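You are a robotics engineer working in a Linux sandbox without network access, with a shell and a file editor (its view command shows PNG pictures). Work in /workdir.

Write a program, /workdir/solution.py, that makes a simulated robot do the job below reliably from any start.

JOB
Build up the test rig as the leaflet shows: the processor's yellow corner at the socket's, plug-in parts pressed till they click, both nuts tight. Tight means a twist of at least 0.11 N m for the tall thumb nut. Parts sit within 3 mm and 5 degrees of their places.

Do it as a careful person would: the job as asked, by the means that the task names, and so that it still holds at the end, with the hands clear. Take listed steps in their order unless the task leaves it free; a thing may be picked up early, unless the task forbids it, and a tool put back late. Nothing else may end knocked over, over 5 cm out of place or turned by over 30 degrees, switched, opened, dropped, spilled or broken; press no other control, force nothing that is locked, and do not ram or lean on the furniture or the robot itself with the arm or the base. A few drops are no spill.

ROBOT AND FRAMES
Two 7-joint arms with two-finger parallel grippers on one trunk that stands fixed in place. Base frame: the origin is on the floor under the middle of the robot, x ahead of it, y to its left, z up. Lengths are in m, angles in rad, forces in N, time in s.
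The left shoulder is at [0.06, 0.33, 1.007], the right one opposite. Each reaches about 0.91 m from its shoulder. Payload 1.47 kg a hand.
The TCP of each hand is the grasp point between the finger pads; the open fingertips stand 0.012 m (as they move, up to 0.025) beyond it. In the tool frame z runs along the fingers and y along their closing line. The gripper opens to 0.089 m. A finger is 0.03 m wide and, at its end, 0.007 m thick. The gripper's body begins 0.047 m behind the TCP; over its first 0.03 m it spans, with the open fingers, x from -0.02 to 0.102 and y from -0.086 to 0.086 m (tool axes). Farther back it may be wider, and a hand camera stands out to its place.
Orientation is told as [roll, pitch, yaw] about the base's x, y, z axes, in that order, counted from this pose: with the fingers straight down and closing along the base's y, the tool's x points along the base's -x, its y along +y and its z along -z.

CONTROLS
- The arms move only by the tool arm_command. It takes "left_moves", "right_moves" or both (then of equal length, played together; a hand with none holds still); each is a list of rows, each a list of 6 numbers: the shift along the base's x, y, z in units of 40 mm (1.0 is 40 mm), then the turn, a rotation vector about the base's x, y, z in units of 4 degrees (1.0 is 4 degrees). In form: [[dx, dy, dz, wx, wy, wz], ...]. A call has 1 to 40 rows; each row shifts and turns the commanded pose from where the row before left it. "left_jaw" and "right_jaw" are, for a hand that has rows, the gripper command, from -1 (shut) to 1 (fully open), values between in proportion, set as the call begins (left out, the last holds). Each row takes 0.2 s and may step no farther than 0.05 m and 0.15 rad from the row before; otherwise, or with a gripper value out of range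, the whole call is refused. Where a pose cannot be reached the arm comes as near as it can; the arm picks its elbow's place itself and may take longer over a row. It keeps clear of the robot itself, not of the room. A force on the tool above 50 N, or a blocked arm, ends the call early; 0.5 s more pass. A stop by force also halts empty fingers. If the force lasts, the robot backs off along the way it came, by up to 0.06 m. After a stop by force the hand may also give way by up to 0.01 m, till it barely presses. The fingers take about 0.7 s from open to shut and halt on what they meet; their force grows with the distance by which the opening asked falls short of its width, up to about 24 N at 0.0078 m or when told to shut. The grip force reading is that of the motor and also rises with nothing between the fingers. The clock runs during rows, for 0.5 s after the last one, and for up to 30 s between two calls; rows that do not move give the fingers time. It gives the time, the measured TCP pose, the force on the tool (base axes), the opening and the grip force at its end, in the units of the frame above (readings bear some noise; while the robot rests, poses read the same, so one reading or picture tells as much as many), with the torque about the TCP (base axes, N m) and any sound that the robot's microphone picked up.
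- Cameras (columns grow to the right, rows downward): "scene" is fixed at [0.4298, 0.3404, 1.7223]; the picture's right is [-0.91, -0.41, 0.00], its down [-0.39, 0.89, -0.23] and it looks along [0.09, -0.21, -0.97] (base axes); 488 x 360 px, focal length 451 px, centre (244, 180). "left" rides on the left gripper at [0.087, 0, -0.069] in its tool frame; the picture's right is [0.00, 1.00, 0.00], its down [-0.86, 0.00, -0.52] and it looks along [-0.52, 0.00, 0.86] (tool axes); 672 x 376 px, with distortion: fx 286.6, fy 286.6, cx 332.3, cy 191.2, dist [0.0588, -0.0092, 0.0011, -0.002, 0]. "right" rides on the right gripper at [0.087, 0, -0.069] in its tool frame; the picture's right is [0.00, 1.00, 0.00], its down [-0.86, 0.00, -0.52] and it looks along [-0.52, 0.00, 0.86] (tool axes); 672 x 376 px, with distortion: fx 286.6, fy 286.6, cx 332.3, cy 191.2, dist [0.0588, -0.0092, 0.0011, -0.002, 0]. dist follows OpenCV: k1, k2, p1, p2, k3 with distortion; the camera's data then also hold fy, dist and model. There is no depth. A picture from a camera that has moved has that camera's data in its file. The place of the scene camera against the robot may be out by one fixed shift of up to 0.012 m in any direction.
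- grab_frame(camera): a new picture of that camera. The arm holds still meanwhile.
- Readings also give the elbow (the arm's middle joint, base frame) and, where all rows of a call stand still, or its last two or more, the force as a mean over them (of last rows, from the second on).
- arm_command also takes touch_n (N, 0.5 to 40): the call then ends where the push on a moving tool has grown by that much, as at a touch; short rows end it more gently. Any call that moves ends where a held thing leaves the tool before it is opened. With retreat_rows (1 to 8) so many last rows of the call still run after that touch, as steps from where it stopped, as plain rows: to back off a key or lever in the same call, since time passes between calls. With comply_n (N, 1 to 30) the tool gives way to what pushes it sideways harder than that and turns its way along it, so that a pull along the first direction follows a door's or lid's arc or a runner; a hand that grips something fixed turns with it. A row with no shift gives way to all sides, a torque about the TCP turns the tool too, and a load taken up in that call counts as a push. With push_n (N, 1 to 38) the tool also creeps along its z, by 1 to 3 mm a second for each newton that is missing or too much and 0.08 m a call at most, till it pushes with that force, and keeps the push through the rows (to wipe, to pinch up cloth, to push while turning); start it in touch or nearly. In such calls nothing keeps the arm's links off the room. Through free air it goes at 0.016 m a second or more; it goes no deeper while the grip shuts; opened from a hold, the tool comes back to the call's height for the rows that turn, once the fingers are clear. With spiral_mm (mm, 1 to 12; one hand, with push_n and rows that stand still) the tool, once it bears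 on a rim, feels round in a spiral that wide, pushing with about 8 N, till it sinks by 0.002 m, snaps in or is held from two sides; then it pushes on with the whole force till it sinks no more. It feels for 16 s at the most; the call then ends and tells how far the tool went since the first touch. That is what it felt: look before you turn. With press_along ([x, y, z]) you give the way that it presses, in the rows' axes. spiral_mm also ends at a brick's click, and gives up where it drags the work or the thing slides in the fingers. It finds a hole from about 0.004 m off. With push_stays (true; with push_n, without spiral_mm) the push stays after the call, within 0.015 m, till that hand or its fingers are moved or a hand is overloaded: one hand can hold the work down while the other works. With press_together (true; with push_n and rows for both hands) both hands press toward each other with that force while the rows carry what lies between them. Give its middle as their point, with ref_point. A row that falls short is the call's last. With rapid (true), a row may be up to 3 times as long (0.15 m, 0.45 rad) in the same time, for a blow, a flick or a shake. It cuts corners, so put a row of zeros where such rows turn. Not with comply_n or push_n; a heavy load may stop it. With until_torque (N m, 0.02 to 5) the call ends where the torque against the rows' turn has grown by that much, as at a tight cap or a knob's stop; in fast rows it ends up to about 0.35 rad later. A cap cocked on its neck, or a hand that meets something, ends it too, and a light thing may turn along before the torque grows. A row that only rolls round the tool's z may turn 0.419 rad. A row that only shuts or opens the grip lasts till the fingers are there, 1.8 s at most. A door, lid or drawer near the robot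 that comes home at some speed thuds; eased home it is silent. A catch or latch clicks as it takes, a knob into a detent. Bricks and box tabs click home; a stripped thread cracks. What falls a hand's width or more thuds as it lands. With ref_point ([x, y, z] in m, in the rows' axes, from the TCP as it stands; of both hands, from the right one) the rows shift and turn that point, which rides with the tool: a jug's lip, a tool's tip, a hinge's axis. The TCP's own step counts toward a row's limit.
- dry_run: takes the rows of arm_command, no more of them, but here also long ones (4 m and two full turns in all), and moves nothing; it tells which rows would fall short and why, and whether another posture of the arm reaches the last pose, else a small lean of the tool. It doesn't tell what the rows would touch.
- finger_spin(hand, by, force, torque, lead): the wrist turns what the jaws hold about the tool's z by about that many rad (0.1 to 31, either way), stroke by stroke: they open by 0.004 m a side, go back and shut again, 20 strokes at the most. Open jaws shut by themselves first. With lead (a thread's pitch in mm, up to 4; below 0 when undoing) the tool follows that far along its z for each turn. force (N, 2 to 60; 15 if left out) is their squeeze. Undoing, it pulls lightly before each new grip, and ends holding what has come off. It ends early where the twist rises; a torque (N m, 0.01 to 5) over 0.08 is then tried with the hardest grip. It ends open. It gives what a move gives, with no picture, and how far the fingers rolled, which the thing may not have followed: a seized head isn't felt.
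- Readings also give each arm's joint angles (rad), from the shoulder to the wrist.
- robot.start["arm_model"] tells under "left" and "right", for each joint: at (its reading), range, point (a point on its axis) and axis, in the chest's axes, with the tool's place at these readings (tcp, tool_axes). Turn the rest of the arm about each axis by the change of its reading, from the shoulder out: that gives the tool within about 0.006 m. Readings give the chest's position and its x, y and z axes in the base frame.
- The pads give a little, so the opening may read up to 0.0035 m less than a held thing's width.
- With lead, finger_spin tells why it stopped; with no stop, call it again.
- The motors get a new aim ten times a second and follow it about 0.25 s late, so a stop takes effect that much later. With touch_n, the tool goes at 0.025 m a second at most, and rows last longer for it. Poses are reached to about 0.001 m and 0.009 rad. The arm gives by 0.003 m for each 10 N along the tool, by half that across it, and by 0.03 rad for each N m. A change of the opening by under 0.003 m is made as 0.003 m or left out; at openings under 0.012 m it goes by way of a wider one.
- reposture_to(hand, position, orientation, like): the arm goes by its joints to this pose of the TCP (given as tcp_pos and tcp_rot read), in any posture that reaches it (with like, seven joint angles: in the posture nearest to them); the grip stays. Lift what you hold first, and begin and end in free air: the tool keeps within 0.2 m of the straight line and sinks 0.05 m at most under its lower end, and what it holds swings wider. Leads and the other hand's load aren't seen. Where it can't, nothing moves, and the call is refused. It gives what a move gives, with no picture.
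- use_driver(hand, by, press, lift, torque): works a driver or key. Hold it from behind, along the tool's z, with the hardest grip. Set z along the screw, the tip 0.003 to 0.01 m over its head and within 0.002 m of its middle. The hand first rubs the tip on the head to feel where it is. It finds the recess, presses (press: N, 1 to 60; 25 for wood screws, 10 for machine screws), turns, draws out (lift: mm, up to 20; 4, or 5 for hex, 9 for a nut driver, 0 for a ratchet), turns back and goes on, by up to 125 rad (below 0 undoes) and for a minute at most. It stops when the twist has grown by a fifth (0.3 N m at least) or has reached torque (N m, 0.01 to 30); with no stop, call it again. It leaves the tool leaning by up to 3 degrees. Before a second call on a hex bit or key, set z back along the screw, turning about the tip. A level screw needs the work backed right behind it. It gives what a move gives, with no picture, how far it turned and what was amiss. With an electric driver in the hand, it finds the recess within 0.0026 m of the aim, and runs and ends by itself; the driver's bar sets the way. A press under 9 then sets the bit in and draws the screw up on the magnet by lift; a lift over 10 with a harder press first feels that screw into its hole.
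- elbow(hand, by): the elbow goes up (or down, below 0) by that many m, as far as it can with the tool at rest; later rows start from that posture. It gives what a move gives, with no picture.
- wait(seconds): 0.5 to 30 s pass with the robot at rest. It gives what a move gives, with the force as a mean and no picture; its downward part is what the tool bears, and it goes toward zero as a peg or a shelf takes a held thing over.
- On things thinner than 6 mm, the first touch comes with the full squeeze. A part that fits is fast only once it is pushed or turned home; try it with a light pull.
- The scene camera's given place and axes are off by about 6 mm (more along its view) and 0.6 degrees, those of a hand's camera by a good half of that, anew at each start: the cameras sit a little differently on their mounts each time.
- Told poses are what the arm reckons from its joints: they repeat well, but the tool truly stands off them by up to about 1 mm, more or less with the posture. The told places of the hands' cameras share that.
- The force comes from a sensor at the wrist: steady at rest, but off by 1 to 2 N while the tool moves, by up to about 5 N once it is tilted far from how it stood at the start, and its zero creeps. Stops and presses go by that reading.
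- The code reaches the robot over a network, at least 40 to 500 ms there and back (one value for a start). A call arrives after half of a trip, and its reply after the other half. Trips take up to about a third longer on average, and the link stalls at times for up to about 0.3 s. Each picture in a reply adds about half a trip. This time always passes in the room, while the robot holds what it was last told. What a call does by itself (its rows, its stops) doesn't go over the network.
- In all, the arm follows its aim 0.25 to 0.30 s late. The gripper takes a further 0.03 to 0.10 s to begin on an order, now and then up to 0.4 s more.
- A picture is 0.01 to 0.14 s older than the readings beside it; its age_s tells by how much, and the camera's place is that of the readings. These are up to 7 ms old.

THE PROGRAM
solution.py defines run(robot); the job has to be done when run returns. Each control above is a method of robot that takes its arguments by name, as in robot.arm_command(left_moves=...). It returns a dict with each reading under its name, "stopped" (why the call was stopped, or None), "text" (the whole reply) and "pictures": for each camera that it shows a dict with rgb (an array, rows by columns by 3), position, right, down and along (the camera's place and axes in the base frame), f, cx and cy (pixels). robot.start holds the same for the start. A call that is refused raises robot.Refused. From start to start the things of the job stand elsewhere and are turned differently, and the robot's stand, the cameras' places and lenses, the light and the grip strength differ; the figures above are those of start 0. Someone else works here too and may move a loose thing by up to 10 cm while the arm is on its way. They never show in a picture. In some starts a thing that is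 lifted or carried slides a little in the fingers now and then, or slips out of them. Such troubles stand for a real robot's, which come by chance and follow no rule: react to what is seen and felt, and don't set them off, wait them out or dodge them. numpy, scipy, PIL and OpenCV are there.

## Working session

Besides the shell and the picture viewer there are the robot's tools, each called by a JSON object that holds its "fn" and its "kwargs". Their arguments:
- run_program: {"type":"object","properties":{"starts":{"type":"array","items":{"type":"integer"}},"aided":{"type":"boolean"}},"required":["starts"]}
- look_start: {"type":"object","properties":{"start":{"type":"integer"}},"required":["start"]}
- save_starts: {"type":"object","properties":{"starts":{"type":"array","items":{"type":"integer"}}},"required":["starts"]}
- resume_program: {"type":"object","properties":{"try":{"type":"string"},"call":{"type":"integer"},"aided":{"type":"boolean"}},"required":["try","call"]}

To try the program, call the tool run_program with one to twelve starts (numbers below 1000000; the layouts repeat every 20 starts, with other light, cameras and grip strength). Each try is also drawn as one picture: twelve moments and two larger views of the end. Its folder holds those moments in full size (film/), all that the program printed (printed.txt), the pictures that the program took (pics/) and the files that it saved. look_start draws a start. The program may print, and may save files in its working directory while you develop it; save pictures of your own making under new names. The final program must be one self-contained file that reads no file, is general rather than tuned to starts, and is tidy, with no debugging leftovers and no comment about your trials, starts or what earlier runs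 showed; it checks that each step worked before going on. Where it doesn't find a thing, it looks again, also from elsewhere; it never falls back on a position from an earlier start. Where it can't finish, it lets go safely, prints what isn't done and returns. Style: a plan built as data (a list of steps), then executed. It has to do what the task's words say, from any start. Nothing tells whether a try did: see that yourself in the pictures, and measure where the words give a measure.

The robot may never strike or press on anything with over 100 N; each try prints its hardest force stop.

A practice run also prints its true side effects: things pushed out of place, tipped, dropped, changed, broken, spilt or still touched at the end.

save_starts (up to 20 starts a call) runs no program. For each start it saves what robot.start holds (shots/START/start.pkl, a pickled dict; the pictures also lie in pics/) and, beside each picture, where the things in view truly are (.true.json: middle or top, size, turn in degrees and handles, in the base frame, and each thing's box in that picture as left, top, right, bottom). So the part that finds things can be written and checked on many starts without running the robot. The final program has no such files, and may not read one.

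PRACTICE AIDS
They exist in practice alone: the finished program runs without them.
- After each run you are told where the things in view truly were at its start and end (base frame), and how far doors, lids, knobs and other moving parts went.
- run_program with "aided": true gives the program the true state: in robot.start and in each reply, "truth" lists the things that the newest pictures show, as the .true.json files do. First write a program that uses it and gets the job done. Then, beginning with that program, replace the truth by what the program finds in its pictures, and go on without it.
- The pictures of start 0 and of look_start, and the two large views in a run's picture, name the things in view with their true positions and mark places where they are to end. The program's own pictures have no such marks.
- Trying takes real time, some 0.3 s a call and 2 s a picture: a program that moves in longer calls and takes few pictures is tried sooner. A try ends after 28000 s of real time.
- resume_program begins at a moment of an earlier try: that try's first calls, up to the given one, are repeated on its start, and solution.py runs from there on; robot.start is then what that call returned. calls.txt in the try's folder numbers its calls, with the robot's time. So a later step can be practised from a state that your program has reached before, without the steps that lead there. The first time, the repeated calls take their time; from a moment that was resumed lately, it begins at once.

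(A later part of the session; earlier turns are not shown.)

```bash
cd /workdir && cat src/a_geom.py src/b_arm.py
```

```text
"""Builds up the test rig of the leaflet with two arms and their hand cameras.

Lengths are in mm and poses are 4 x 4 matrices; metres appear only in calls to the robot.
"""
from dataclasses import dataclass, field

import cv2
import numpy as np
from scipy.optimize import least_squares
from scipy.spatial.transform import Rotation

# ---------------------------------------------------------------- geometry

DEG = np.pi / 180
UP = np.array([0.0, 0.0, 1.0])
TABLE_Z = 740.0


class Trouble(Exception):
    """A step did not go as it should."""


def rotation(vector):
    return cv2.Rodrigues(np.asarray(vector, float))[0]


def rotation_vector(matrix):
    return Rotation.from_matrix(matrix[:3, :3]).as_rotvec()


def frame(place=(0, 0, 0), axes=np.eye(3)):
    pose = np.eye(4)
    pose[:3, :3], pose[:3, 3] = axes, place
    return pose


def at(x=0.0, y=0.0, z=0.0, yaw=0.0):
    return frame((x, y, z), rotation(UP * yaw * DEG))


def turned(x=0.0, y=0.0, z=0.0):
    return frame(axes=rotation(np.array([x, y, z]) * DEG))


def twist(six):
    return frame(six[:3], rotation(six[3:6]))


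def untwist(pose):
    return np.r_[pose[:3, 3], rotation_vector(pose)]


def inverse(pose):
    return np.linalg.inv(pose)


def apply(pose, points):
    return np.asarray(points, float) @ pose[:3, :3].T + pose[:3, 3]


def shifted(pose, by):
    return frame(pose[:3, 3] + by, pose[:3, :3])


def raised(pose, height):
    return shifted(pose, UP * height)


def gap(pose, goal):
    """Shift and turn, in base axes, that lead from one pose to another."""
    return goal[:3, 3] - pose[:3, 3], rotation_vector(goal[:3, :3] @ pose[:3, :3].T)


def length(vector):
    return float(np.linalg.norm(vector))


def heading(pose):
    return np.arctan2(pose[1, 0], pose[0, 0]) / DEG


def angle_between(pose, other):
    return length(gap(pose, other)[1]) / DEG


def wrap(angle, period=2 * np.pi):
    return (angle + period / 2) % period - period / 2


FINGERS_DOWN = frame(axes=np.diag([-1.0, 1.0, -1.0]))


def tool_pose(place, yaw=0.0, lean=0.0):
    """Fingers down; a lean about the closing line lifts the camera's side."""
    return at(*place, yaw=yaw) @ FINGERS_DOWN @ turned(y=lean)


def lean_of(tool):
    return np.arctan2(tool[2, 0], -tool[2, 2]) / DEG


# ---------------------------------------------------------------- arms

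CAMERA_MOUNT = frame((87, 0, -69), np.array([[0, 1, 0], [-0.8563, 0, -0.5165], [-0.5165, 0, 0.8563]]).T)
FULL_OPENING = 88.9
STILL = [0.0] * 6


class Kinematics:
    """Elbow-up postures of one arm, from the joint model that the robot gives."""

    def __init__(self, model, chest):
        self.zero = np.array(model["at"])
        self.limits = np.array(model["range"])
        self.points = apply(chest, np.array(model["point"]) * 1000)
        self.axes = np.array(model["axis"]) @ chest[:3, :3].T
        self.axes /= np.linalg.norm(self.axes, axis=1, keepdims=True)
        self.tool = chest @ frame(np.array(model["tcp"]) * 1000,
                                  Rotation.from_matrix(np.array(model["tool_axes"]).T).as_matrix())
        self.shoulder = self.points[0]
        self.mirror = np.sign(self.axes[0, 2])

    def forward(self, angles):
        """The tool's pose and the joints' points and axes."""
        chain, points, axes = np.eye(4), [], []
        for point, axis, change in zip(self.points, self.axes, angles - self.zero):
            points.append(apply(chain, point))
            axes.append(chain[:3, :3] @ axis)
            turn = rotation(axis * change)
            chain = chain @ frame(point - turn @ point, turn)
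        return chain @ self.tool, np.array(points), np.array(axes)

    def posture(self, goal):
        """Joint angles for a tool pose, or None if it is out of comfortable reach."""
        wrist = apply(goal, (0, 0, -247)) - self.shoulder
        if length(wrist) > 730 or wrist[0] < 130:
            return None
        bearing = np.arctan2(wrist[1], wrist[0])
        roll = bearing - np.arctan2(-goal[0, 1], goal[1, 1]) - np.pi
        angles = np.array([self.mirror * bearing, 0.2, 0, 1.7, 0, 1.3, wrap(self.mirror * roll)])
        free = [0, 1, 3, 4, 5, 6]
        for _ in range(30):
            pose, points, axes = self.forward(angles)
            shift, turn = gap(pose, goal)
            error = np.r_[shift / 300, turn]
            if length(error) < 1e-3:
                angles[6] = wrap(angles[6])
                return angles if self.margin(angles) > 0 else None
            jacobian = np.c_[np.cross(axes, pose[:3, 3] - points) / 300, axes][free].T
            step = jacobian.T @ np.linalg.solve(jacobian @ jacobian.T + 1e-3 * np.eye(6), error)
            angles[free] += step / max(1, np.abs(step).max() / 0.5)
        return None

    def margin(self, angles):
        """How far, in rad, a posture is from a joint's end and from a straight elbow."""
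        room = np.minimum(angles - self.limits[:, 0], self.limits[:, 1] - angles)
        return min(np.delete(room, 3).min() - 0.15, room[3] - 0.06, angles[3] - 0.72)


def rows_between(pose, goal, step):
    shift, turn = gap(pose, goal)
    count = int(np.ceil(max(length(shift) / step, length(turn) / 0.12, 1)))
    return [list(np.r_[shift / 40, turn / (4 * DEG)] / count)] * count


class Arm:
    def __init__(self, link, side):
        start = link.robot.start
        chest = frame(np.array(start["chest position"]) * 1000, np.array(start["chest axes"]).T)
        self.link, self.side = link, side
        self.kinematics = Kinematics(start["arm_model"][side], chest)
        self.outward = 1 if side == "left" else -1
        self.parking = tool_pose((330, 480 * self.outward, 1000), -90 * self.outward)
        self.mount, self.balance, self.aim = CAMERA_MOUNT, None, self.pose

    def reading(self, name):
        return np.array(self.link.reply[f"{self.side}_{name}"], float)

    @property
    def pose(self):
        turn = Rotation.from_euler("xyz", self.reading("tcp_rot")).as_matrix()
        return frame(self.reading("tcp_pos") * 1000, turn) @ FINGERS_DOWN

    @property
    def opening(self):
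        return float(self.reading("width")) * 1000

    def look(self):
        picture = self.link.robot.grab_frame(camera=self.side)["pictures"][self.side]
        if self.balance is None:
            self.balance = white_balance(picture)
        return View(picture, self.pose, self.opening, self.mount, self.balance)

    def rows_to(self, goal, step):
        """Rows from the motors' aim, which is reckoned from earlier rows and drawn toward the readings."""
        shift, turn = gap(self.aim, self.pose)
        pull = 0.3 if length(shift) < 2.5 and length(turn) < DEG else 1
        return rows_between(frame(self.aim[:3, 3] + pull * shift, rotation(pull * turn) @ self.aim[:3, :3]), goal, step)

    def command(self, rows, **options):
        """Plays rows; returns why they were stopped, or None."""
        return self.link.call("arm_command", **{f"{self.side}_moves": rows}, **options)["stopped"]

    def is_at(self, goal):
        return length(gap(self.pose, goal)[0]) < 4 and angle_between(self.pose, goal) < 2

    def move(self, goal, step=25.0):
        """A straight move through free air."""
        for _ in range(2):
            stopped = self.command(self.rows_to(goal, step) + [STILL])
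            self.aim = self.pose if stopped else goal
            if stopped:
                raise Trouble(stopped)
            if self.is_at(goal):
                return
        raise Trouble(f"the {self.side} arm fell short")

    def settle(self, goal, tip):
        """Repeats a short move till a point that rides with the tool is over its goal."""
        for _ in range(4):
            if length((apply(goal, tip) - apply(self.pose, tip)) * (1, 1, 0.3)) < 0.45:
                return
            self.move(goal, 10)

    def feel(self, goal, force=3.0, step=5.0):
        """A slow move down that ends at a touch; returns how far it stayed over the goal."""
        stopped = self.command(self.rows_to(goal, step), touch_n=force)
        short = self.pose[2, 3] - goal[2, 3]
        self.aim = raised(goal, short if stopped else 0)
        return short

    def push(self, force, rows=8, **options):
        """Presses down, aiming a little at the shoulder because the arm gives outward."""
        inward = (self.kinematics.shoulder - self.pose[:3, 3]) * (1, 1, 0)
        way = 0.25 * inward / length(inward) - UP
        self.command([STILL] * rows, push_n=force, press_along=list(way / length(way)), **options)
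        self.aim = self.pose

    def swing_to(self, goal):
        """A move by the joints into the elbow-up posture, or by rows along that way."""
        angles = self.kinematics.posture(goal)
        if angles is None:
            raise Trouble(f"a pose is out of the {self.side} arm's reach")
        told = Rotation.from_matrix((goal @ FINGERS_DOWN)[:3, :3]).as_euler("xyz")
        try:
            stopped = self.link.call("reposture_to", hand=self.side, position=list(goal[:3, 3] / 1000),
                                     orientation=list(told), like=list(angles))["stopped"]
        except Trouble:
            way = [self.kinematics.forward(between)[0] for between in np.linspace(self.reading("joint angles"), angles, 4)]
            for pose in way[1:-1]:
                self.move(raised(pose, max(0, goal[2, 3] - pose[2, 3])))
            stopped = None
        self.aim = self.pose
        if stopped:
            raise Trouble(stopped)
        if not self.is_at(goal):
            self.move(goal)

    def sag(self, goal):
        """How far a swing to the goal would sink under its lower end."""
        start, end = self.reading("joint angles"), self.kinematics.posture(goal)
        if end is None:
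            return 0.0
        heights = [self.kinematics.forward(angles)[0][2, 3] for angles in np.linspace(start, end, 7)]
        return min(heights[0], heights[-1]) - min(heights)

    def grip(self, opening):
        self.command([STILL], **{f"{self.side}_jaw": float(np.clip(2 * opening / FULL_OPENING - 1, -1, 1))})


class Link:
    """The robot and its newest readings."""

    def __init__(self, robot):
        self.robot, self.reply = robot, robot.start

    def call(self, control, **arguments):
        try:
            self.reply = getattr(self.robot, control)(**arguments)
        except self.robot.Refused as refusal:
            raise Trouble(f"{control} was refused: {refusal}") from None
        return self.reply
```

```bash
cd /workdir && cat src/c_shapes.py src/d_models.py src/e_vision.py
```

```text
# ---------------------------------------------------------------- shapes


class Prism:
    """A convex outline, listed anticlockwise, drawn out along x, y or z."""

    def __init__(self, outline, span, colour, axis=2):
        order = np.roll([0, 1, 2], axis + 1)
        outline = np.array(outline, float)
        count = len(outline)
        sides = np.roll(outline, -1, 0) - outline
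        outward = np.c_[sides[:, 1], -sides[:, 0], np.zeros(count)] / np.hypot(*sides.T)[:, None]
        self.colour = np.array(colour, float)
        self.corners = np.vstack([np.c_[outline, np.full(count, end)] for end in span])[:, order]
        self.normals = np.vstack([outward, -UP, UP])[:, order]
        self.offsets = (self.normals @ self.corners.T).max(1)
        self.edges = []  # two corners and the two faces that meet there
        for k in range(count):
            after = (k + 1) % count
            self.edges += [(k, after, k, count), (k + count, after + count, k, count + 1),
                           (k, k + count, k, (k - 1) % count)]


def box(xs, ys, zs, colour):
    return Prism([(xs[0], ys[0]), (xs[1], ys[0]), (xs[1], ys[1]), (xs[0], ys[1])], zs, colour)


def block(x, y, size_x, size_y, zs, colour):
    return box((x - size_x / 2, x + size_x / 2), (y - size_y / 2, y + size_y / 2), zs, colour)


def disc(a, b, diameter, span, colour, axis=2, sides=16):
    angles = (np.arange(sides) + 0.5) * 2 * np.pi / sides
    radius = diameter / (1 + np.cos(np.pi / sides))
    return Prism(np.c_[a + radius * np.cos(angles), b + radius * np.sin(angles)], span, colour, axis)


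def rim(x, y, size_x, size_y, wall, zs, colour):
    return [prism for side in (-0.5, 0.5) for prism in (
        block(x + side * (size_x - wall), y, wall, size_y, zs, colour),
        block(x, y + side * (size_y - wall), size_x, wall, zs, colour))]


class Shape:
    """Prisms, with points strewn along their edges."""

    def __init__(self, prisms, spacing=1.5, shades=(), side_light=0.55):
        self.prisms = [*prisms, *shades]  # shades only darken; they have no edges
        self.side_light = side_light
        self.vertices = np.vstack([prism.corners for prism in prisms])
        self.low, self.high = self.vertices.min(0), self.vertices.max(0)
        self.middle = (self.low + self.high) / 2
        self.corners = np.array([(x, y, z) for x in (self.low[0], self.high[0])
                                 for y in (self.low[1], self.high[1]) for z in (self.low[2], self.high[2])])
        samples = []
        for prism in prisms:
            for a, b, first, second in prism.edges:
                run = prism.corners[b] - prism.corners[a]
                count = int(length(run) / spacing + 0.7)
                samples += [(prism.corners[a] + run * (k + 0.5) / count, run / length(run),
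                             prism.normals[first], prism.normals[second]) for k in range(count)]
        self.points, self.tangents, *self.faces = np.array(samples).transpose(1, 0, 2)


@dataclass(eq=False)
class Thing:
    name: str
    shape: Shape
    pose: np.ndarray = None
    on: object = None  # the thing or the arm that bears it; None for the table
    lost: bool = False
    in_tool: np.ndarray = None  # its pose in the frame of the tool that holds it

    @property
    def middle(self):
        return apply(self.pose, self.shape.middle)

    @property
    def vertices(self):
        return apply(self.pose, self.shape.vertices)


def on_table(shape, pose):
    """The pose at the height at which the shape touches the table."""
    return raised(pose, TABLE_Z - apply(pose, shape.vertices)[:, 2].min())


# ---------------------------------------------------------------- models

FINGER_GREY = (45, 45, 45)


def finger_plate(half, end, ys):
    outline = [(end, 2.5 - half), (end, half - 2.5), (end - 2.5, half), (-40, half), (-40, -half), (end - 2.5, -half)]
    return Prism(outline, ys, FINGER_GREY, axis=1)


FINGER = Shape([finger_plate(15.8, 0.2, (2, 7)), finger_plate(15.1, -0.8, (0.2, 2)),
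                Prism([(-8, -4.5), (-8, 4.5), (-11, 7.3), (-45, 7.3), (-45, -7.3), (-11, -4.5)], (7, 14), FINGER_GREY, axis=1)])
KNUCKLE = Shape([Prism([(3, -42), (3, -75), (48, -75), (19, -42), (11, -39)], (-15, 15), FINGER_GREY, axis=0)])


def finger_reach(opening):
    """How far the fingertips stand beyond the TCP."""
    return np.sqrt(50 ** 2 - (opening / 2 - 10.7) ** 2) - 24.9


def fingers(tool, opening):
    """Both fingers, then both knuckles."""
    return [Thing("finger", shape, tool @ turned(z=turn) @ at(0, opening / 2, finger_reach(opening)))
            for shape in (FINGER, KNUCKLE) for turn in (0, 180)]


BLACK, HOLE, WHITE, STEEL = (68, 70, 74), (15, 15, 18), (228, 226, 220), (165, 165, 167)
YELLOW, BRASS, PINK, POCKET = (230, 188, 68), (195, 158, 64), (178, 134, 148), (135, 98, 110)
BOARD_TOP = 17.4


def slot(x, y, size_x, size_y, top, colour, inside):
    return [block(x, y, size_x, size_y, (BOARD_TOP, top), colour),
            block(x, y, size_x - 4.2, size_y - 4.2, (top, top + 0.1), inside)]


def seat_rim(x, y, size_x, size_y):
    return [*rim(x, y, size_x, size_y, 1.5, (BOARD_TOP, 22.3), (66, 66, 70)),
            block(x, y, size_x - 3, size_y - 3, (BOARD_TOP, 19.6), (80, 81, 86))]


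def socket_corner(sx, sy):
    colour = YELLOW if (sx, sy) == (-1, 1) else WHITE
    return [block(-36 + 22.25 * sx, 12 + 18 * sy, 3.1, 11.6, (22.3, 25.6), colour),
            block(-36 + 18 * sx, 12 + 22.25 * sy, 11.6, 3.1, (22.3, 25.6), colour)]


SIGNS = [(-1, -1), (-1, 1), (1, -1), (1, 1)]
RIG = Shape([
    block(0, 0, 236, 210, (0, 6.7), (85, 89, 98)), block(0, 0, 220.4, 190, (16, BOARD_TOP), (60, 84, 68)),
    *[disc(105 * sx, 90 * sy, 5.1, (BOARD_TOP, 18.7), WHITE, sides=8) for sx, sy in SIGNS],
    block(-36, 12, 48.8, 48.8, (BOARD_TOP, 22.3), WHITE), block(-36, 12, 35.7, 35.7, (22.3, 22.4), (95, 85, 70)),
    *[prism for signs in SIGNS for prism in socket_corner(*signs)],
    *[prism for y in (-30, 54) for prism in (disc(-36, y, 8.5, (BOARD_TOP, 26.4), STEEL, sides=6),
                                              disc(-36, y, 3.9, (26.4, 39), STEEL, sides=8))],
    *seat_rim(15, 12, 16.9, 53), *seat_rim(55, -22, 33.2, 33.2),
    *slot(99, 18, 8, 91.4, 27.9, WHITE, (130, 130, 120)), *slot(60, 54, 8, 28, 27.9, WHITE, (130, 130, 120)),
    *slot(66, -73, 8, 26.4, 25.9, BLACK, HOLE),
    *slot(-30, -62, 139.8, 8, 25.9, BLACK, HOLE), *slot(-30, -84, 139.8, 8, 25.9, BLACK, HOLE),
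    *slot(-96, 72, 9, 16.4, 26.8, BLACK, HOLE), *slot(-96, 38, 10.8, 14.4, 26.8, (195, 82, 80), (80, 18, 18)),
    *slot(-96, 3, 9, 22.4, 26.8, (126, 88, 162), (45, 20, 65)),
    *slot(-96, -36, 9, 19.4, 26.8, (75, 115, 205), (20, 35, 80)),
    *[block(x, 87, 17.1, 15, (BOARD_TOP, 30.5), (170, 170, 175)) for x in range(-61, 12, 24)],
    *[disc(31, y, 4.8, (BOARD_TOP, 23.7), (122, 122, 126), sides=8) for y in range(7, 71, 9)]], 2.5, side_light=0.33)

HOLDER = Shape([block(0, 0, 289.2, 159, (0, 8), PINK), *[block(*pocket, (8, 14.2), POCKET) for pocket in (
    (-120.3, 43, 10.6, 19.2), (-120.3, -37, 12.2, 17.3), (-70.3, 43, 10.7, 25.2), (-70.3, -37, 10.7, 22.3),
    (-20.1, 0, 10.1, 142.7), (21.9, 0, 10.1, 142.7), (68.1, -47, 10.1, 29.3), (68.1, 38, 10.1, 30.9),
    (120, 6, 10.1, 94.5))]], 2.5, side_light=0.45)
TRAY = Shape([box((-36.5, 37), (-103, 27.2), (0, 8), PINK), block(0, 0, 36.5, 36.5, (8, 18), PINK)], 2.5, side_light=0.4)

LONG_SINK = Shape([block(0, 0, 11.8, 48.2, (0, 3.6), BRASS),
                   *[block(0, 3.9 * k, 11.8, 1.4, (3.6, 18), BRASS) for k in range(-6, 7)]],
                  shades=[block(0, 0, 2, 46, (3.6, 14), (40, 28, 8))], side_light=0.45)
SQUARE_SINK = Shape([block(0, 0, 28, 28, (0, 2.8), (35, 75, 145)),
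                     *[block(x, y, 1.8, 1.8, (2.8, 14.8), (70, 135, 225))
                       for x in np.linspace(-13.15, 13.15, 8) for y in np.linspace(-13.15, 13.15, 8)]], 2.0, side_light=0.3)
PROCESSOR = Shape([block(0, 0, 40.3, 40.3, (0, 2.5), (55, 85, 64)), block(0, 0, 35.4, 35.4, (2.5, 4.6), (175, 175, 175)),
                   Prism([(-17.1, 17.1), (-17.1, 5.2), (-5.2, 17.1)], (4.6, 4.7), YELLOW)])
COOLER = Shape([block(0, 0, 19.3, 103.5, (0, 2.8), (215, 215, 215)), block(0, 0, 55, 55, (0, 20), (155, 155, 158)),
                *[disc(0, y, 6.6, (2.8, 2.9), (80, 80, 80), sides=12) for y in (-42, 42)],
                *rim(0, 0, 55.2, 55.2, 2.2, (20, 23.7), (65, 65, 70))])
NUT = Shape([disc(0, 0, 12.7, (0, 22.7), (200, 120, 42)), disc(0, 0, 17.8, (22.7, 32.7), (190, 148, 58)),
             disc(0, 0, 5.1, (32.7, 32.8), (25, 15, 5), sides=8)], 1.2)
FAN = Shape([Prism([(25, -22.2), (25, 22.2), (22.2, 25), (-22.2, 25), (-25, 22.2), (-25, -22.2), (-22.2, -25), (22.2, -25)],
                   (0, 11.5), (64, 63, 64)),
             disc(0, 0, 20.1, (11.5, 11.6), (195, 120, 82)), disc(0, 0, 16, (11.5, 11.65), (66, 65, 68)),
             *[disc(20.2 * sx, 20.2 * sy, 2.7, (11.5, 11.6), HOLE, sides=8) for sx, sy in SIGNS]],
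            shades=[disc(0, 0, 44, (11.5, 11.55), (115, 62, 34))])
MEMORY = Shape([block(0, 0, 1.4, 133, (0, 8), (40, 40, 40)), block(0, 0, 5.7, 132.4, (7.2, 34), (195, 45, 45)),
                *[block(0, 58.3 - 6 * k, 6.6, 3.1, (22.4, 34.1), (84, 70, 72)) for k in range(5)]])
BEEPER = Shape([block(0, 0, 2.5, 10, (0, 8), (30, 30, 30)), disc(0, 0, 13.2, (8, 21.3), (57, 57, 61)),
                disc(0, 0, 2.1, (21.3, 21.4), WHITE, sides=8)], 1.2)
STARTER = Shape([block(0, 0, 4, 7.5, (0, 8), (30, 30, 30)), block(0, 0, 13.9, 13.9, (8, 19.4), (222, 212, 207)),
                 disc(0, 0, 9.5, (19.4, 22.3), (228, 82, 78))], 1.2)
DISPLAY = Shape([block(0, 0, 2.5, 16, (0, 8), (30, 30, 30)), block(0, 0, 1.7, 25.6, (7.5, 34.6), (106, 70, 145)),
                 box((-4.9, -0.8), (-9.7, 9.7), (14.3, 29.4), (55, 60, 62))], 1.2)
CLOCK = Shape([block(0, 0, 2.5, 13, (0, 8), (30, 30, 30)), block(0, 0, 1.7, 23.7, (7.3, 35.4), (80, 100, 180)),
               disc(0, 22, 19.4, (-5, -1.7), (205, 175, 182), axis=0)], 1.2)
GRAPHICS = Shape([block(0, 0, 1.6, 85, (0, 8), (70, 70, 75)), box((-0.8, 0.8), (-74.6, 61.9), (7.7, 64.2), (72, 70, 74)),
                  box((-11.9, 3.1), (61.7, 62.4), (8.4, 69.3), STEEL), box((-4.8, -0.8), (-65.4, 47.8), (14, 59.7), (175, 177, 182)),
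                  box((-11.8, -4.8), (-67.5, 49.8), (11.1, 59.9), (80, 82, 92)),
                  disc(-10.9, 35.7, 42.6, (-11.9, -11.8), (30, 30, 32), axis=0),
                  disc(-10.9, 35.7, 15.5, (-12, -11.8), (80, 160, 100), axis=0)], 2.0)
NETWORK = Shape([block(0, 0, 1.6, 21.5, (0, 9), (68, 108, 76)), box((-0.8, 0.8), (-36, 25.9), (8.2, 52.2), (68, 108, 76)),
                 box((-12.9, 3.3), (25.9, 26.5), (8.6, 59.9), STEEL), box((-12.8, -0.8), (8, 25.9), (22.5, 37.6), STEEL),
                 box((-1.9, -0.8), (-18.4, -4.1), (21.9, 35.2), (55, 55, 58))])
FLASH = Shape([block(0, 0, 1.4, 20, (0, 7), (30, 30, 30)), block(0, 0, 4.6, 21.5, (7, 80), (222, 122, 48)),
               block(-2.35, 0, 0.1, 15.7, (20.5, 72.1), (50, 50, 55))])


# ---------------------------------------------------------------- vision

TABLE_GREY = 160.0  # pictures are scaled so that the bare table has this value
SHADED_TABLE = (138.0, 138.0, 138.0)
DIM_BRIGHTNESS = (np.eye(3) - 0.5 / 3).astype(np.float32)  # shadows change brightness more than hue


class View:
    """One picture, with its lens and the camera's pose."""

    def __init__(self, picture, tool, opening, mount, balance):
        self.tool, self.pose, self.fingers = tool, tool @ mount, fingers(tool, opening)
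        self.image = picture["rgb"].astype(np.float32) * np.float32(balance)
        self.unhidden = None
        self.size = np.array(self.image.shape[1::-1])
        self.focal = picture["f"]
        self.lens = np.array([[self.focal, 0, picture["cx"]], [0, picture.get("fy", self.focal), picture["cy"]], [0, 0, 1]])
        self.distortion = np.array(picture.get("dist", np.zeros(5)), float)

    def project(self, points):
        """Pixels of points; those that are far outside the picture get -1000."""
        x, y, z = np.moveaxis(apply(inverse(self.pose), points), -1, 0)
        outside = (z < 10) | (np.hypot(x, y) > 1.6 * z)
        z = np.where(outside, 1e6, z)
        x, y = x / z, y / z
        k1, k2, p1, p2, _ = self.distortion
        r2 = x * x + y * y
        radial = 1 + r2 * (k1 + k2 * r2)
        flat = np.stack([x * radial + 2 * p1 * x * y + p2 * (r2 + 2 * x * x),
                         y * radial + 2 * p2 * x * y + p1 * (r2 + 2 * y * y)], -1)
        return np.where(outside[..., None], -1000, flat * self.lens.diagonal()[:2] + self.lens[:2, 2])

    def inside(self, pixels, margin=0):
        return ((pixels >= margin) & (pixels <= self.size - 1 - margin)).all(-1)

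    def shows(self, pixels):
        """Which pixels are in the picture and not hidden by the fingers."""
        if self.unhidden is None:
            coarse = np.stack(np.meshgrid(*[np.arange(1.5, size, 4) for size in self.size]), -1)
            self.unhidden = cv2.erode(np.float32(self.render(coarse, self.fingers)[2] < 0), np.ones((5, 5)))
        return cv2.remap(self.unhidden, np.float32((pixels - 1.5) / 4), None, cv2.INTER_LINEAR) > 0.99

    def sample(self, pixels):
        return cv2.remap(self.image, pixels.astype(np.float32), None, cv2.INTER_LINEAR,
                         borderMode=cv2.BORDER_REPLICATE)

    def render(self, pixels, things):
        """Colour, depth and index of the thing that each pixel should show (-1 for the table)."""
        layout = pixels.shape[:-1]
        flat = cv2.undistortPoints(pixels.reshape(-1, 1, 2).astype(float), self.lens, self.distortion)[:, 0]
        rays = np.c_[flat, np.ones(len(flat))]
        colour = np.tile(SHADED_TABLE, (len(rays), 1))
        depth, owner = np.full(len(rays), 1e4), np.full(len(rays), -1)
        for index, thing in enumerate(things):
            to_camera = inverse(self.pose) @ thing.pose
            near = self._covered(flat, apply(to_camera, thing.shape.corners))
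            if not len(near):
                continue
            eye, near_flat = inverse(to_camera)[:3, 3], flat[near]
            for prism in thing.shape.prisms:
                tried = near[self._covered(near_flat, apply(to_camera, prism.corners))]
                if not len(tried):
                    continue
                slope = rays[tried] @ (to_camera[:3, :3] @ prism.normals.T) + 1e-12
                reach = (prism.offsets - prism.normals @ eye) / slope
                entries = np.where(slope < 0, reach, -np.inf)
                entry = entries.max(1)
                hit = (entry > 0) & (entry < np.where(slope > 0, reach, np.inf).min(1)) & (entry < depth[tried])
                light = np.interp(prism.normals @ thing.pose[2, :3], (0, 1), (thing.shape.side_light, 1))
                colour[tried[hit]] = light[entries[hit].argmax(1), None] * prism.colour
                depth[tried[hit]], owner[tried[hit]] = entry[hit], index
        return colour.reshape(*layout, 3), depth.reshape(layout), owner.reshape(layout)

    @staticmethod
    def _covered(flat, corners):
        if corners[:, 2].min() < 1:
            return np.arange(len(flat) if corners[:, 2].max() > 1 else 0)
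        seen = corners[:, :2] / corners[:, 2:]
        (left, top), (right, bottom) = seen.min(0), seen.max(0)
        return np.flatnonzero((flat[:, 0] >= left) & (flat[:, 0] <= right) & (flat[:, 1] >= top) & (flat[:, 1] <= bottom))


class Edges:
    """A thing's visible edge points in one view, and how well each matches at shifts across its edge."""

    PROFILE = np.arange(-4.75, 5, 0.5)  # pixels across an edge
    BLUR = np.exp(-0.5 * (np.arange(-2, 2.1, 0.5) / 0.85) ** 2)

    def __init__(self, view, thing, others, reach):
        shape, scene = thing.shape, [thing, *others, *view.fingers]
        to_eye = apply(inverse(thing.pose), view.pose[:3, 3]) - shape.points
        points = apply(thing.pose, shape.points)
        pixels = view.project(points)
        along = view.project(apply(thing.pose, shape.points + 0.1 * shape.tangents)) - pixels
        depths = apply(inverse(view.pose), points)[:, 2]
        facing = np.maximum(*[(to_eye * normals).sum(1) for normals in shape.faces]) > 0
        chosen = np.flatnonzero(facing & view.inside(pixels, 6) & (np.hypot(*along.T) * depths > 0.025 * view.focal))
        self.view, self.points = view, points[:0]
        if len(chosen):
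            chosen = chosen[view.render(pixels[chosen], scene)[1] > depths[chosen] - 0.3]
        if not len(chosen):
            return
        pixels, along = pixels[chosen], along[chosen] / np.hypot(*along[chosen].T)[:, None]
        across = along[:, ::-1] * (1, -1)
        drawn, _, owner = view.render(pixels[:, None] + across[:, None] * self.PROFILE[:, None], scene)
        middle = len(self.PROFILE) // 2
        clear = (np.linalg.norm(drawn[:, middle] - drawn[:, middle - 1], axis=1) > 18) & (owner <= len(others)).all(1)
        self.chosen, self.points, self.pixels, self.across = chosen[clear], points[chosen[clear]], pixels[clear], across[clear]
        if len(self.points):
            self._match(drawn[clear], along[clear], reach)

    def _match(self, drawn, along, reach):
        windows = np.lib.stride_tricks.sliding_window_view
        expected = windows(drawn @ DIM_BRIGHTNESS, len(self.BLUR), 1) @ (self.BLUR / self.BLUR.sum())
        expected -= expected.mean(1, keepdims=True)
        width, steps = expected.shape[1], int(2 * reach) + 1
        offsets = (np.arange(width + 2 * steps) - (width - 1) / 2 - steps) * 0.5
        line = self.pixels[:, None] + self.across[:, None] * offsets[:, None]
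        seen = np.mean([self.view.sample(line + k * along[:, None]) for k in (-1, 0, 1)], 0) @ DIM_BRIGHTNESS
        seen = windows(seen, width, 1)
        seen = seen - seen.mean(-1, keepdims=True)
        energy = (expected ** 2).sum((1, 2))[:, None]
        self.scores = np.einsum("nskw,nwk->ns", seen, expected) / np.sqrt(
            energy * ((seen ** 2).sum((2, 3)) + 0.03 * energy + 3 * width * 1.2 ** 2))
        self.shifts = np.arange(-steps, steps + 1) * 0.5
        before, here, after = self.scores[:, :-2], self.scores[:, 1:-1], self.scores[:, 2:]
        self.strengths = np.where((here > before) & (here >= after), np.clip((here - 0.5) / 0.4, 0, 1) ** 2, 0)
        self.peaks = self.shifts[1:-1] + 0.25 * (after - before) / np.maximum(2 * here - before - after, 1e-6)

    def travel(self, motion):
        """How many pixels across their edges a motion takes the points."""
        return ((self.view.project(apply(motion, self.points)) - self.pixels) * self.across).sum(-1)

    def pull(self, moved, width):
        """For each point, the way left to the matching peaks near it, and their weight."""
        ways = self.peaks - moved[:, None]
        weights = self.strengths * np.exp(-0.5 * (ways / width) ** 2)
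        total = weights.sum(1) + 1e-9
        return (weights * ways).sum(1) / total, total / (total + 0.15) * weights.max(1) ** 0.25


@dataclass
class Fit:
    motion: np.ndarray  # takes the things to where they are seen
    change: np.ndarray  # the same as a twist of the frame that the fit went by
    information: np.ndarray  # on that twist
    quality: float  # how well the edges in view match, 0 to 1
    count: int  # how many edge points are in view

    def move(self, things):
        for thing in things:
            thing.pose = self.motion @ thing.pose


def moved(things, motion):
    return [Thing(thing.name, thing.shape, motion @ thing.pose) for thing in things]


def fit(things, views, others, spread, about=None, reaches=(6, 3, 2)):
    """Moves a rigid group onto its edges in the views, with six spreads (mm, degrees) as the prior.

    The spreads are counted in the frame `about`, by default the base's axes at the first thing's middle.
    """
    about = at(*things[0].middle) if about is None else about
    prior = np.diag(1 / (np.array(spread) * (1, 1, 1, DEG, DEG, DEG)) ** 2)
    nudges = np.diag([0.01] * 3 + [1e-4] * 3)
    six, information = np.zeros(6), np.zeros((6, 6))
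    for reach in reaches:
        drawn_at = about @ twist(six)
        group = moved(things, drawn_at @ inverse(about))
        sets = [Edges(view, thing, [other for other in (*group, *others) if other is not thing], reach)
                for view in views for thing in group]
        sets = [edges for edges in sets if len(edges.points)]
        if not sets:
            return Fit(np.eye(4), np.zeros(6), np.zeros((6, 6)), 0.0, 0)

        def travels(change):
            return [edges.travel(about @ twist(change) @ inverse(drawn_at)) for edges in sets]

        jacobian = np.array([np.concatenate(travels(six + nudge)) / nudge.max() for nudge in nudges]).T
        for width in np.geomspace(0.6 * reach, 0.6, 8):
            ways, weights = np.hstack([edges.pull(gone, width) for edges, gone in zip(sets, travels(six))])
            weights /= 0.8 ** 2 * max(1, len(weights) / 300)
            information = jacobian.T * weights @ jacobian
            six = six + np.linalg.solve(information + prior, jacobian.T @ (weights * ways) - prior @ six)
    matches = np.concatenate([(edges.scores * (np.abs(edges.shifts - gone[:, None]) < 0.8)).max(1)
                              for edges, gone in zip(sets, travels(six))])
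    quality = float(np.clip((matches - 0.3) / 0.5, 0, 1).mean())
    return Fit(about @ twist(six) @ inverse(about), six, information, quality, len(matches))
```

```bash
cd /workdir && cat src/f_search.py src/g_plan.py src/h_grasp.py
```

```text
# ---------------------------------------------------------------- searching the table

CELL = 2.0
AREA = np.array([(160.0, -460.0), (960.0, 560.0)])
CELLS = np.stack(np.meshgrid(*[np.arange(*AREA[:, k], CELL) for k in (0, 1)], indexing="ij"), -1)


def white_balance(picture):
    """Gains that make the table, the commonest light grey in a picture, neutral."""
    colours = cv2.blur(picture["rgb"], (5, 5)).reshape(-1, 3).astype(np.float32) + 1
    hues = np.log(colours) - np.log(colours).mean(1, keepdims=True)
    light = colours.mean(1) > 0.6 * np.median(colours)
    hue = np.zeros(3)
    for width in (0.12, 0.06, 0.03, 0.03):
        table = light & (np.abs(hues - hue).max(1) < width)
        if table.sum() > 100:
            hue = np.median(hues[table], 0)
    return TABLE_GREY / np.exp(hue) / np.median(colours[table].mean(1) if table.any() else TABLE_GREY)


def contrast(colours):
    """How colours differ from the table's, in brightness and in two kinds of hue."""
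    logs = np.log((colours + 25) / (TABLE_GREY + 25))
    return (logs @ np.array([(0.2, 0.2, 0.2), (1.4, -1.4, 0), (0.6, 0.6, -1.2)]).T).astype(np.float32)


def mosaic(views, height):
    """The contrast seen from straight above at one height over the table, and where anything was seen."""
    points = np.dstack([CELLS, np.full(CELLS.shape[:2], TABLE_Z + height)])
    total, weights = np.zeros(points.shape, np.float32), np.zeros(points.shape[:2], np.float32)
    for view in views:
        pixels = view.project(points)
        rays = view.pose[:3, 3] - points
        distances = np.linalg.norm(rays, axis=2)
        weight = (rays[..., 2] / distances) ** 14 * (300 / distances) ** 2 * view.shows(pixels)
        total += weight[..., None] * contrast(view.sample(pixels))
        weights += weight
    return total / (weights[..., None] + 1e-12), weights > 1e-4


def top_view(things):
    """The contrast that things show from above, round the base's origin, and which cells they and their border cover."""
    outlines = [(apply(thing.pose, prism.corners), prism.colour) for thing in things for prism in thing.shape.prisms]
    half = int(max(np.hypot(*corners[:, :2].T).max() for corners, _ in outlines) / CELL) + 5
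    canvas = np.full((4 * (2 * half + 1),) * 2 + (4,), (*SHADED_TABLE, 0), np.float32)
    for corners, colour in sorted(outlines, key=lambda outline: outline[0][:, 2].max()):
        pixels = np.round((corners[:, 1::-1] / CELL + half + 0.5) * 4 - 0.5).astype(np.int32)
        cv2.fillConvexPoly(canvas, cv2.convexHull(pixels), (*colour, 1))
    canvas = cv2.resize(canvas, (2 * half + 1,) * 2, interpolation=cv2.INTER_AREA)
    return contrast(canvas[..., :3]), cv2.dilate(np.float32(canvas[..., 3] > 0.2), np.ones((7, 7)))


def sharpened(contrasts):
    """Contrasts with their grain smoothed and the broad shadows and glare taken out."""
    contrasts = cv2.GaussianBlur(contrasts, (0, 0), 0.8)
    contrasts[..., 0] = 1.5 * (contrasts[..., 0] - 0.75 * cv2.GaussianBlur(contrasts[..., 0], (0, 0), 6))
    return contrasts


def sightings(things, views, yaw_range, count, allowed=True):
    """The best matches for a group of things that is given about the base's origin, as (match, pose of that origin)."""
    corners = apply(things[0].pose, things[0].shape.corners)
    seen = sharpened(mosaic(views, 0.6 * corners[:, 2].max())[0])
    energy = (seen ** 2).sum(2)
    best, best_yaw = np.full(energy.shape, -1.0), np.zeros(energy.shape)
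    step = np.clip(6 / np.hypot(*corners[:, :2].T).max() / DEG, 6, 20)
    for yaw in np.linspace(0, yaw_range, int(np.ceil(yaw_range / step)), endpoint=False):
        drawn, cover = top_view(moved(things, at(yaw=yaw)))
        drawn = sharpened(drawn) * cover[..., None]
        shared = sum(cv2.filter2D(seen[..., k], -1, drawn[..., k], borderType=cv2.BORDER_CONSTANT) for k in range(3))
        match = 2 * shared / (cv2.filter2D(energy, -1, cover, borderType=cv2.BORDER_CONSTANT) + (drawn ** 2).sum())
        best_yaw[match > best] = yaw
        best = np.maximum(best, match)
    best, found = np.where(allowed, best, -1), []
    for _ in range(count):
        cell = np.unravel_index(best.argmax(), best.shape)
        found.append((best[cell], at(*CELLS[cell], TABLE_Z, best_yaw[cell])))
        best[np.linalg.norm(CELLS - CELLS[cell], axis=2) < 0.3 * CELL * len(cover)] = -1
    return found


def best_views(views, place, count=2):
    """The views that show a place nearest and most nearly from above."""
    def worth(view):
        ray = view.pose[:3, 3] - place
        return ray[2] / length(ray) ** 2 * view.shows(view.project(place[None, None])).item()

    return [view for view in sorted(views, key=worth, reverse=True)[:count] if worth(view) > 0]


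def search(things, views, others, yaw_range=360, allowed=True):
    """Where on the table a group given about the base's origin is seen, and how surely (0 to 1)."""
    results = [(0.0, None)]
    for match, origin in sightings(things, views, yaw_range, 4, allowed):
        if match > max(0.25, max(result[0] for result in results)):
            group = moved(things, origin)
            seen = fit(group, best_views(views, group[0].middle), others, (6, 6, 0.01, 0.01, 0.01, 6), reaches=(7, 4, 2))
            results.append((match * seen.quality, seen.motion @ origin))
    return max(results, key=lambda result: result[0])


# ---------------------------------------------------------------- the plan


@dataclass
class Hold:
    """Two faces to close on. In `frame` they lie across y and span x to either side and z from floor to top."""
    frame: np.ndarray
    width: float
    half: float
    floor: float
    top: float


def holds(turns, width, half, floor, top, x=0.0, y=0.0):
    return [Hold(at(x, y, 0, turn), width, half, floor, top) for turn in turns]


@dataclass
class Step:
    """One part of the leaflet: where it is kept, how it is held, where it goes and how it is fixed there."""
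    name: str
    shape: Shape
    store: str  # "table", "tray" or "holder"
    stored: np.ndarray  # its pose there
    holds: list
    seat: np.ndarray  # in the rig's frame
    fixing: str  # "lay", "drop", "screw" or "plug"
    lead_in: float  # the height over the seat at which it meets its rim, stud or slot
    period: int = 360  # it fits as well when turned by this many degrees


PLAN = [
    Step("long heat sink", LONG_SINK, "table", turned(y=90),
         holds([0], 48.2, 5.9, 4, 18) + holds([90], 11.8, 24, 5, 18), at(15, 12, 20.5), "lay", 2.3, 180),
    Step("square heat sink", SQUARE_SINK, "table", at(), holds([0, 90], 28, 14, 5, 14.8), at(55, -22, 20.5), "lay", 2.3, 90),
    Step("processor", PROCESSOR, "tray", at(0, 0, 18), holds([0, 90], 40.3, 20, -0.6, 4.6), at(-36, 12, 22.4), "drop", 5),
    Step("cooler", COOLER, "table", at(), holds([90], 55, 27, 10, 23.7), at(-36, 12, 27.4), "lay", 11.6, 180),
    Step("first thumb nut", NUT, "tray", at(-20.3, -50.8, 8), holds([0, 45, 90, 135], 17.8, 4, 23.5, 32.7),
         at(-36, 54, 30.6), "screw", 8.4, 45),
    Step("second thumb nut", NUT, "tray", at(18, -86.9, 8), holds([0, 45, 90, 135], 17.8, 4, 23.5, 32.7),
         at(-36, -30, 30.6), "screw", 8.4, 45),
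    Step("fan", FAN, "table", at(), holds([0, 90], 50, 22, 4.8, 11.5), at(-36, 12, 48), "lay", 3.1, 90),
    Step("first memory module", MEMORY, "holder", at(21.9, 0, 8), holds([90], 5.7, 30, 14, 34),
         at(-30, -62, 20.9, 90), "plug", 5),
    Step("second memory module", MEMORY, "holder", at(-20.1, 0, 8), holds([90], 5.7, 30, 14, 34),
         at(-30, -84, 20.9, 90), "plug", 5),
    Step("clock module", CLOCK, "holder", at(-70.2, -37, 8), holds([90], 5.8, 8, 12, 32, x=-2.05),
         at(-96, -36, 20.8), "plug", 6),
    Step("code display", DISPLAY, "holder", at(-70.2, 43, 8), holds([90], 5.8, 9.7, 13, 29.4, x=-2.05),
         at(-96, 3, 20.8), "plug", 6),
    Step("start module", STARTER, "holder", at(-120.2, -37, 8), holds([0, 90], 13.9, 7, 10.5, 19.4),
         at(-96, 38, 20.8), "plug", 6),
    Step("beeper", BEEPER, "holder", at(-120.2, 43, 8), holds([0, 90], 13.2, 3, 10.5, 21.3),
         at(-96, 72, 20.8), "plug", 6),
    Step("graphics card", GRAPHICS, "holder", at(120, 6, 8), holds([90], 12.6, 30, 35, 60, x=-5.5, y=-2),
         at(99, 18, 21), "plug", 6.9),
    Step("network card", NETWORK, "holder", at(68.1, 38, 8), holds([90], 1.6, 22, 39.5, 52.2),
         at(60, 54, 21), "plug", 6.9),
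    Step("flash drive", FLASH, "holder", at(68.1, -47, 8), holds([90], 4.6, 10.7, 55, 80),
         at(66, -73, 20.9), "plug", 5),
]


# ---------------------------------------------------------------- grasps and routes

CARRY_Z = TABLE_Z + 110  # nothing on the table is as high as this
LEANS = (-25.5, 50.5)
HAND_BODY = Shape([box((-20, 102), (-86, 86), (-77, -47), FINGER_GREY),
                   box((-45, 110), (-70, 70), (-260, -77), FINGER_GREY)], 20)
EASEL = Shape([Prism([(0, 0), (190, 300), (0, 300)], (-240, 240), WHITE, axis=1)], 10)


def distance(points, thing, limit):
    """About how far the nearest of some points is from a thing, if that is under the limit."""
    shape, points = thing.shape, apply(inverse(thing.pose), points)
    points = points[((points > shape.low - limit) & (points < shape.high + limit)).all(1)]
    if not len(points):
        return limit
    return min(limit, *[(points @ prism.normals.T - prism.offsets).max(1).min() for prism in shape.prisms])


def clearance(tool, opening, obstacles, limit=6.0):
    """How far the hand is from the obstacles, up to the limit; its body has to keep clear of the table, too."""
    pieces = [*fingers(tool, opening), Thing("hand", HAND_BODY, tool)]
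    vertices = np.vstack([piece.vertices for piece in pieces])
    points = np.vstack([apply(thing.pose, thing.shape.points) for thing in obstacles])
    points = points[points[:, 2] > vertices[:, 2].min() - limit]
    return min(*[distance(points, piece, limit) for piece in pieces], *[distance(vertices, thing, limit) for thing in obstacles],
               pieces[-1].vertices[:, 2].min() - TABLE_Z - 3)


def roomiest_opening(tool, width, spares, obstacles):
    """The opening round a held width that leaves the fingers most room on both sides, and that room."""
    closed = clearance(tool, width, obstacles)
    return max((min(closed, spare, clearance(tool, width + 2 * spare, obstacles)), width + 2 * spare)
               for spare in spares)[::-1]


def support(shape, pose):
    """The plane just over the table on which a shape lies, in its own frame, as (normal, level)."""
    return pose[2, :3], (shape.vertices @ pose[2, :3]).min() + 1.2


def best_grip(hold, tip, planes):
    """Slides fingers that point as `tip` does till they cover the hold well and stay over the planes.

    Returns the tool's pose in the part's frame and the area that a pad covers.
    """
    outline = apply(tip, FINGER.prisms[0].corners * (1, 0, 1))
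    across = np.linspace(-hold.half, hold.half, 21)
    face = np.array([(x, 0, z) for x in across for z in np.linspace(hold.floor, hold.top, 21)])
    seen = apply(inverse(tip) @ hold.frame, face)
    sides, depths = (grid.ravel() for grid in np.meshgrid(np.arange(-20, 20.5), np.arange(-15, 15, 0.25)))
    allowed = depths < seen[:, 2].min() + 30
    for normal, level in planes:
        allowed &= (outline @ normal).min() + sides * (normal @ tip[:3, 0]) + depths * (normal @ tip[:3, 2]) > level - 0.25
    sides, depths = sides[allowed], depths[allowed]
    if not len(sides):
        return None, 0.0
    covered = (np.abs(seen[:, 0] - sides[:, None]) < 14.5) & (seen[:, 2] < depths[:, None] - 0.8)
    areas = covered.mean(1) * 2 * hold.half * (hold.top - hold.floor)
    off_centre = np.abs(covered @ face[:, 0]) / np.maximum(covered.sum(1), 1)
    best = np.argmax(np.sqrt(areas) - 0.4 * off_centre - 0.03 * np.abs(sides) + 0.02 * depths)
    return tip @ at(sides[best], 0, depths[best] - finger_reach(hold.width)), areas[best]


def carried(tool, things=()):
    """The tool's pose raised till the fingers and what they hold pass over everything."""
    lowest = min(thing.vertices[:, 2].min() for thing in (*fingers(tool, 20), Thing("hand", HAND_BODY, tool), *things))
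    return raised(tool, max(0, CARRY_Z - lowest))


@dataclass
class Route:
    """One way to take a part and put it somewhere."""
    cost: float
    arm: Arm
    hold: Hold
    grip: np.ndarray  # the tool in the part's frame
    target: np.ndarray  # where the part is let go, in the base frame
    opening: float  # to take it
    release: float  # to let go of it
    seat: np.ndarray = None  # the part's seat in the rig's frame, if the route leads there


def pointings(part, step):
    """The ways in which fingers can come at a part as it lies, as (hold, the fingertips' pose in the part's frame)."""
    for hold in step.holds:
        for flip in (0, 180):
            for angle in range(-180, 180, 5):
                tip = hold.frame @ tool_pose((0, 0, (hold.floor + hold.top) / 2), flip, angle)
                if workable(part.pose @ tip):
                    yield hold, tip


def workable(tool):
    return abs(tool[2, 1]) < 0.3 and LEANS[0] < lean_of(tool) < LEANS[1]


def best_route(part, step, arms, obstacles, targets):
    """The cheapest route, or None.

    `targets(hold, tip)` gives the plane that the fingers have to stay over, and a list of (cost, pose of the part).
    """
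    options = []
    for hold, tip in pointings(part, step):
        plane, poses = targets(hold, tip)
        poses = [(cost + (lean_of(part.pose @ tip) ** 2 + lean_of(pose @ tip) ** 2) / 400, pose)
                 for cost, pose in poses if workable(pose @ tip)]
        if poses:
            options.append((sorted(poses, key=lambda entry: entry[0]), hold, tip, plane))
    best = Route(np.inf, *[None] * 6)
    for poses, hold, tip, plane in sorted(options, key=lambda option: option[0][0][0]):
        if poses[0][0] > best.cost:
            break
        resting = [support(part.shape, part.pose)] if part.on is None else []
        grip, area = best_grip(hold, tip, [plane, *resting])
        if area < 25:
            continue
        taking = {arm: strain(arm, part.pose, grip, part) for arm in arms}
        if min(taking.values()) == np.inf:
            continue
        opening, room = roomiest_opening(part.pose @ grip, hold.width, (7, 4, 2.5), obstacles)
        if room < 1.2:
            continue
        for cost, pose in poses:
            cost += 100 / area + 1.5 / room
            if cost > best.cost:
                break
            effort, arm = min(((taking[arm] + strain(arm, pose, grip, part), arm) for arm in arms), key=lambda entry: entry[0])
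            if cost + effort < best.cost:
                release, spare = roomiest_opening(pose @ grip, hold.width, (4, 2.5, 1.5), obstacles)
                if spare > 0.5 and cost + effort + 0.5 / spare < best.cost:
                    best = Route(cost + effort + 0.5 / spare, arm, hold, grip, pose, opening, release)
    return best if best.arm else None


def strain(arm, pose, grip, part):
    """How awkward it is for an arm to hold a part at a pose and to lift it from there."""
    tool = pose @ grip
    margins = []
    for goal in (tool, raised(carried(tool, [Thing(part.name, part.shape, pose)]), 10)):
        angles = arm.kinematics.posture(goal)
        if angles is None:
            return np.inf
        margins.append(arm.kinematics.margin(angles))
    return 0.06 / (min(margins) + 0.05) + max(0, -tool[1, 3] * arm.outward) / 400


def to_seat(step, rig):
    height = step.lead_in if step.fixing in ("drop", "screw") else 0
    poses = [(0.0, rig.pose @ step.seat @ at(0, 0, height, yaw)) for yaw in range(0, 360, step.period)]

    def targets(hold, tip):
        upright_only = step.fixing in ("drop", "screw") and abs(lean_of(tip)) > 1
        return (UP, hold.floor), [] if upright_only else poses

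    return targets


def to_table(shape, resting, spots):
    """Onto free spots, let go so little tilted that the part falls into the given resting attitude."""
    def targets(hold, tip):
        lean = lean_of(resting @ tip)
        tilt = np.clip(np.clip(lean, LEANS[0] + 0.5, LEANS[1] - 0.5) - lean, -20, 20)
        attitude = resting @ frame(axes=rotation(tip[:3, 1] * tilt * DEG))
        middle = apply(attitude, shape.middle)
        return support(shape, attitude), [
            (cost + abs(tilt) / 10, on_table(shape, at(*spot, 0, yaw) @ shifted(attitude, -middle)))
            for cost, spot in spots for yaw in range(0, 360, 45)]

    return targets
```

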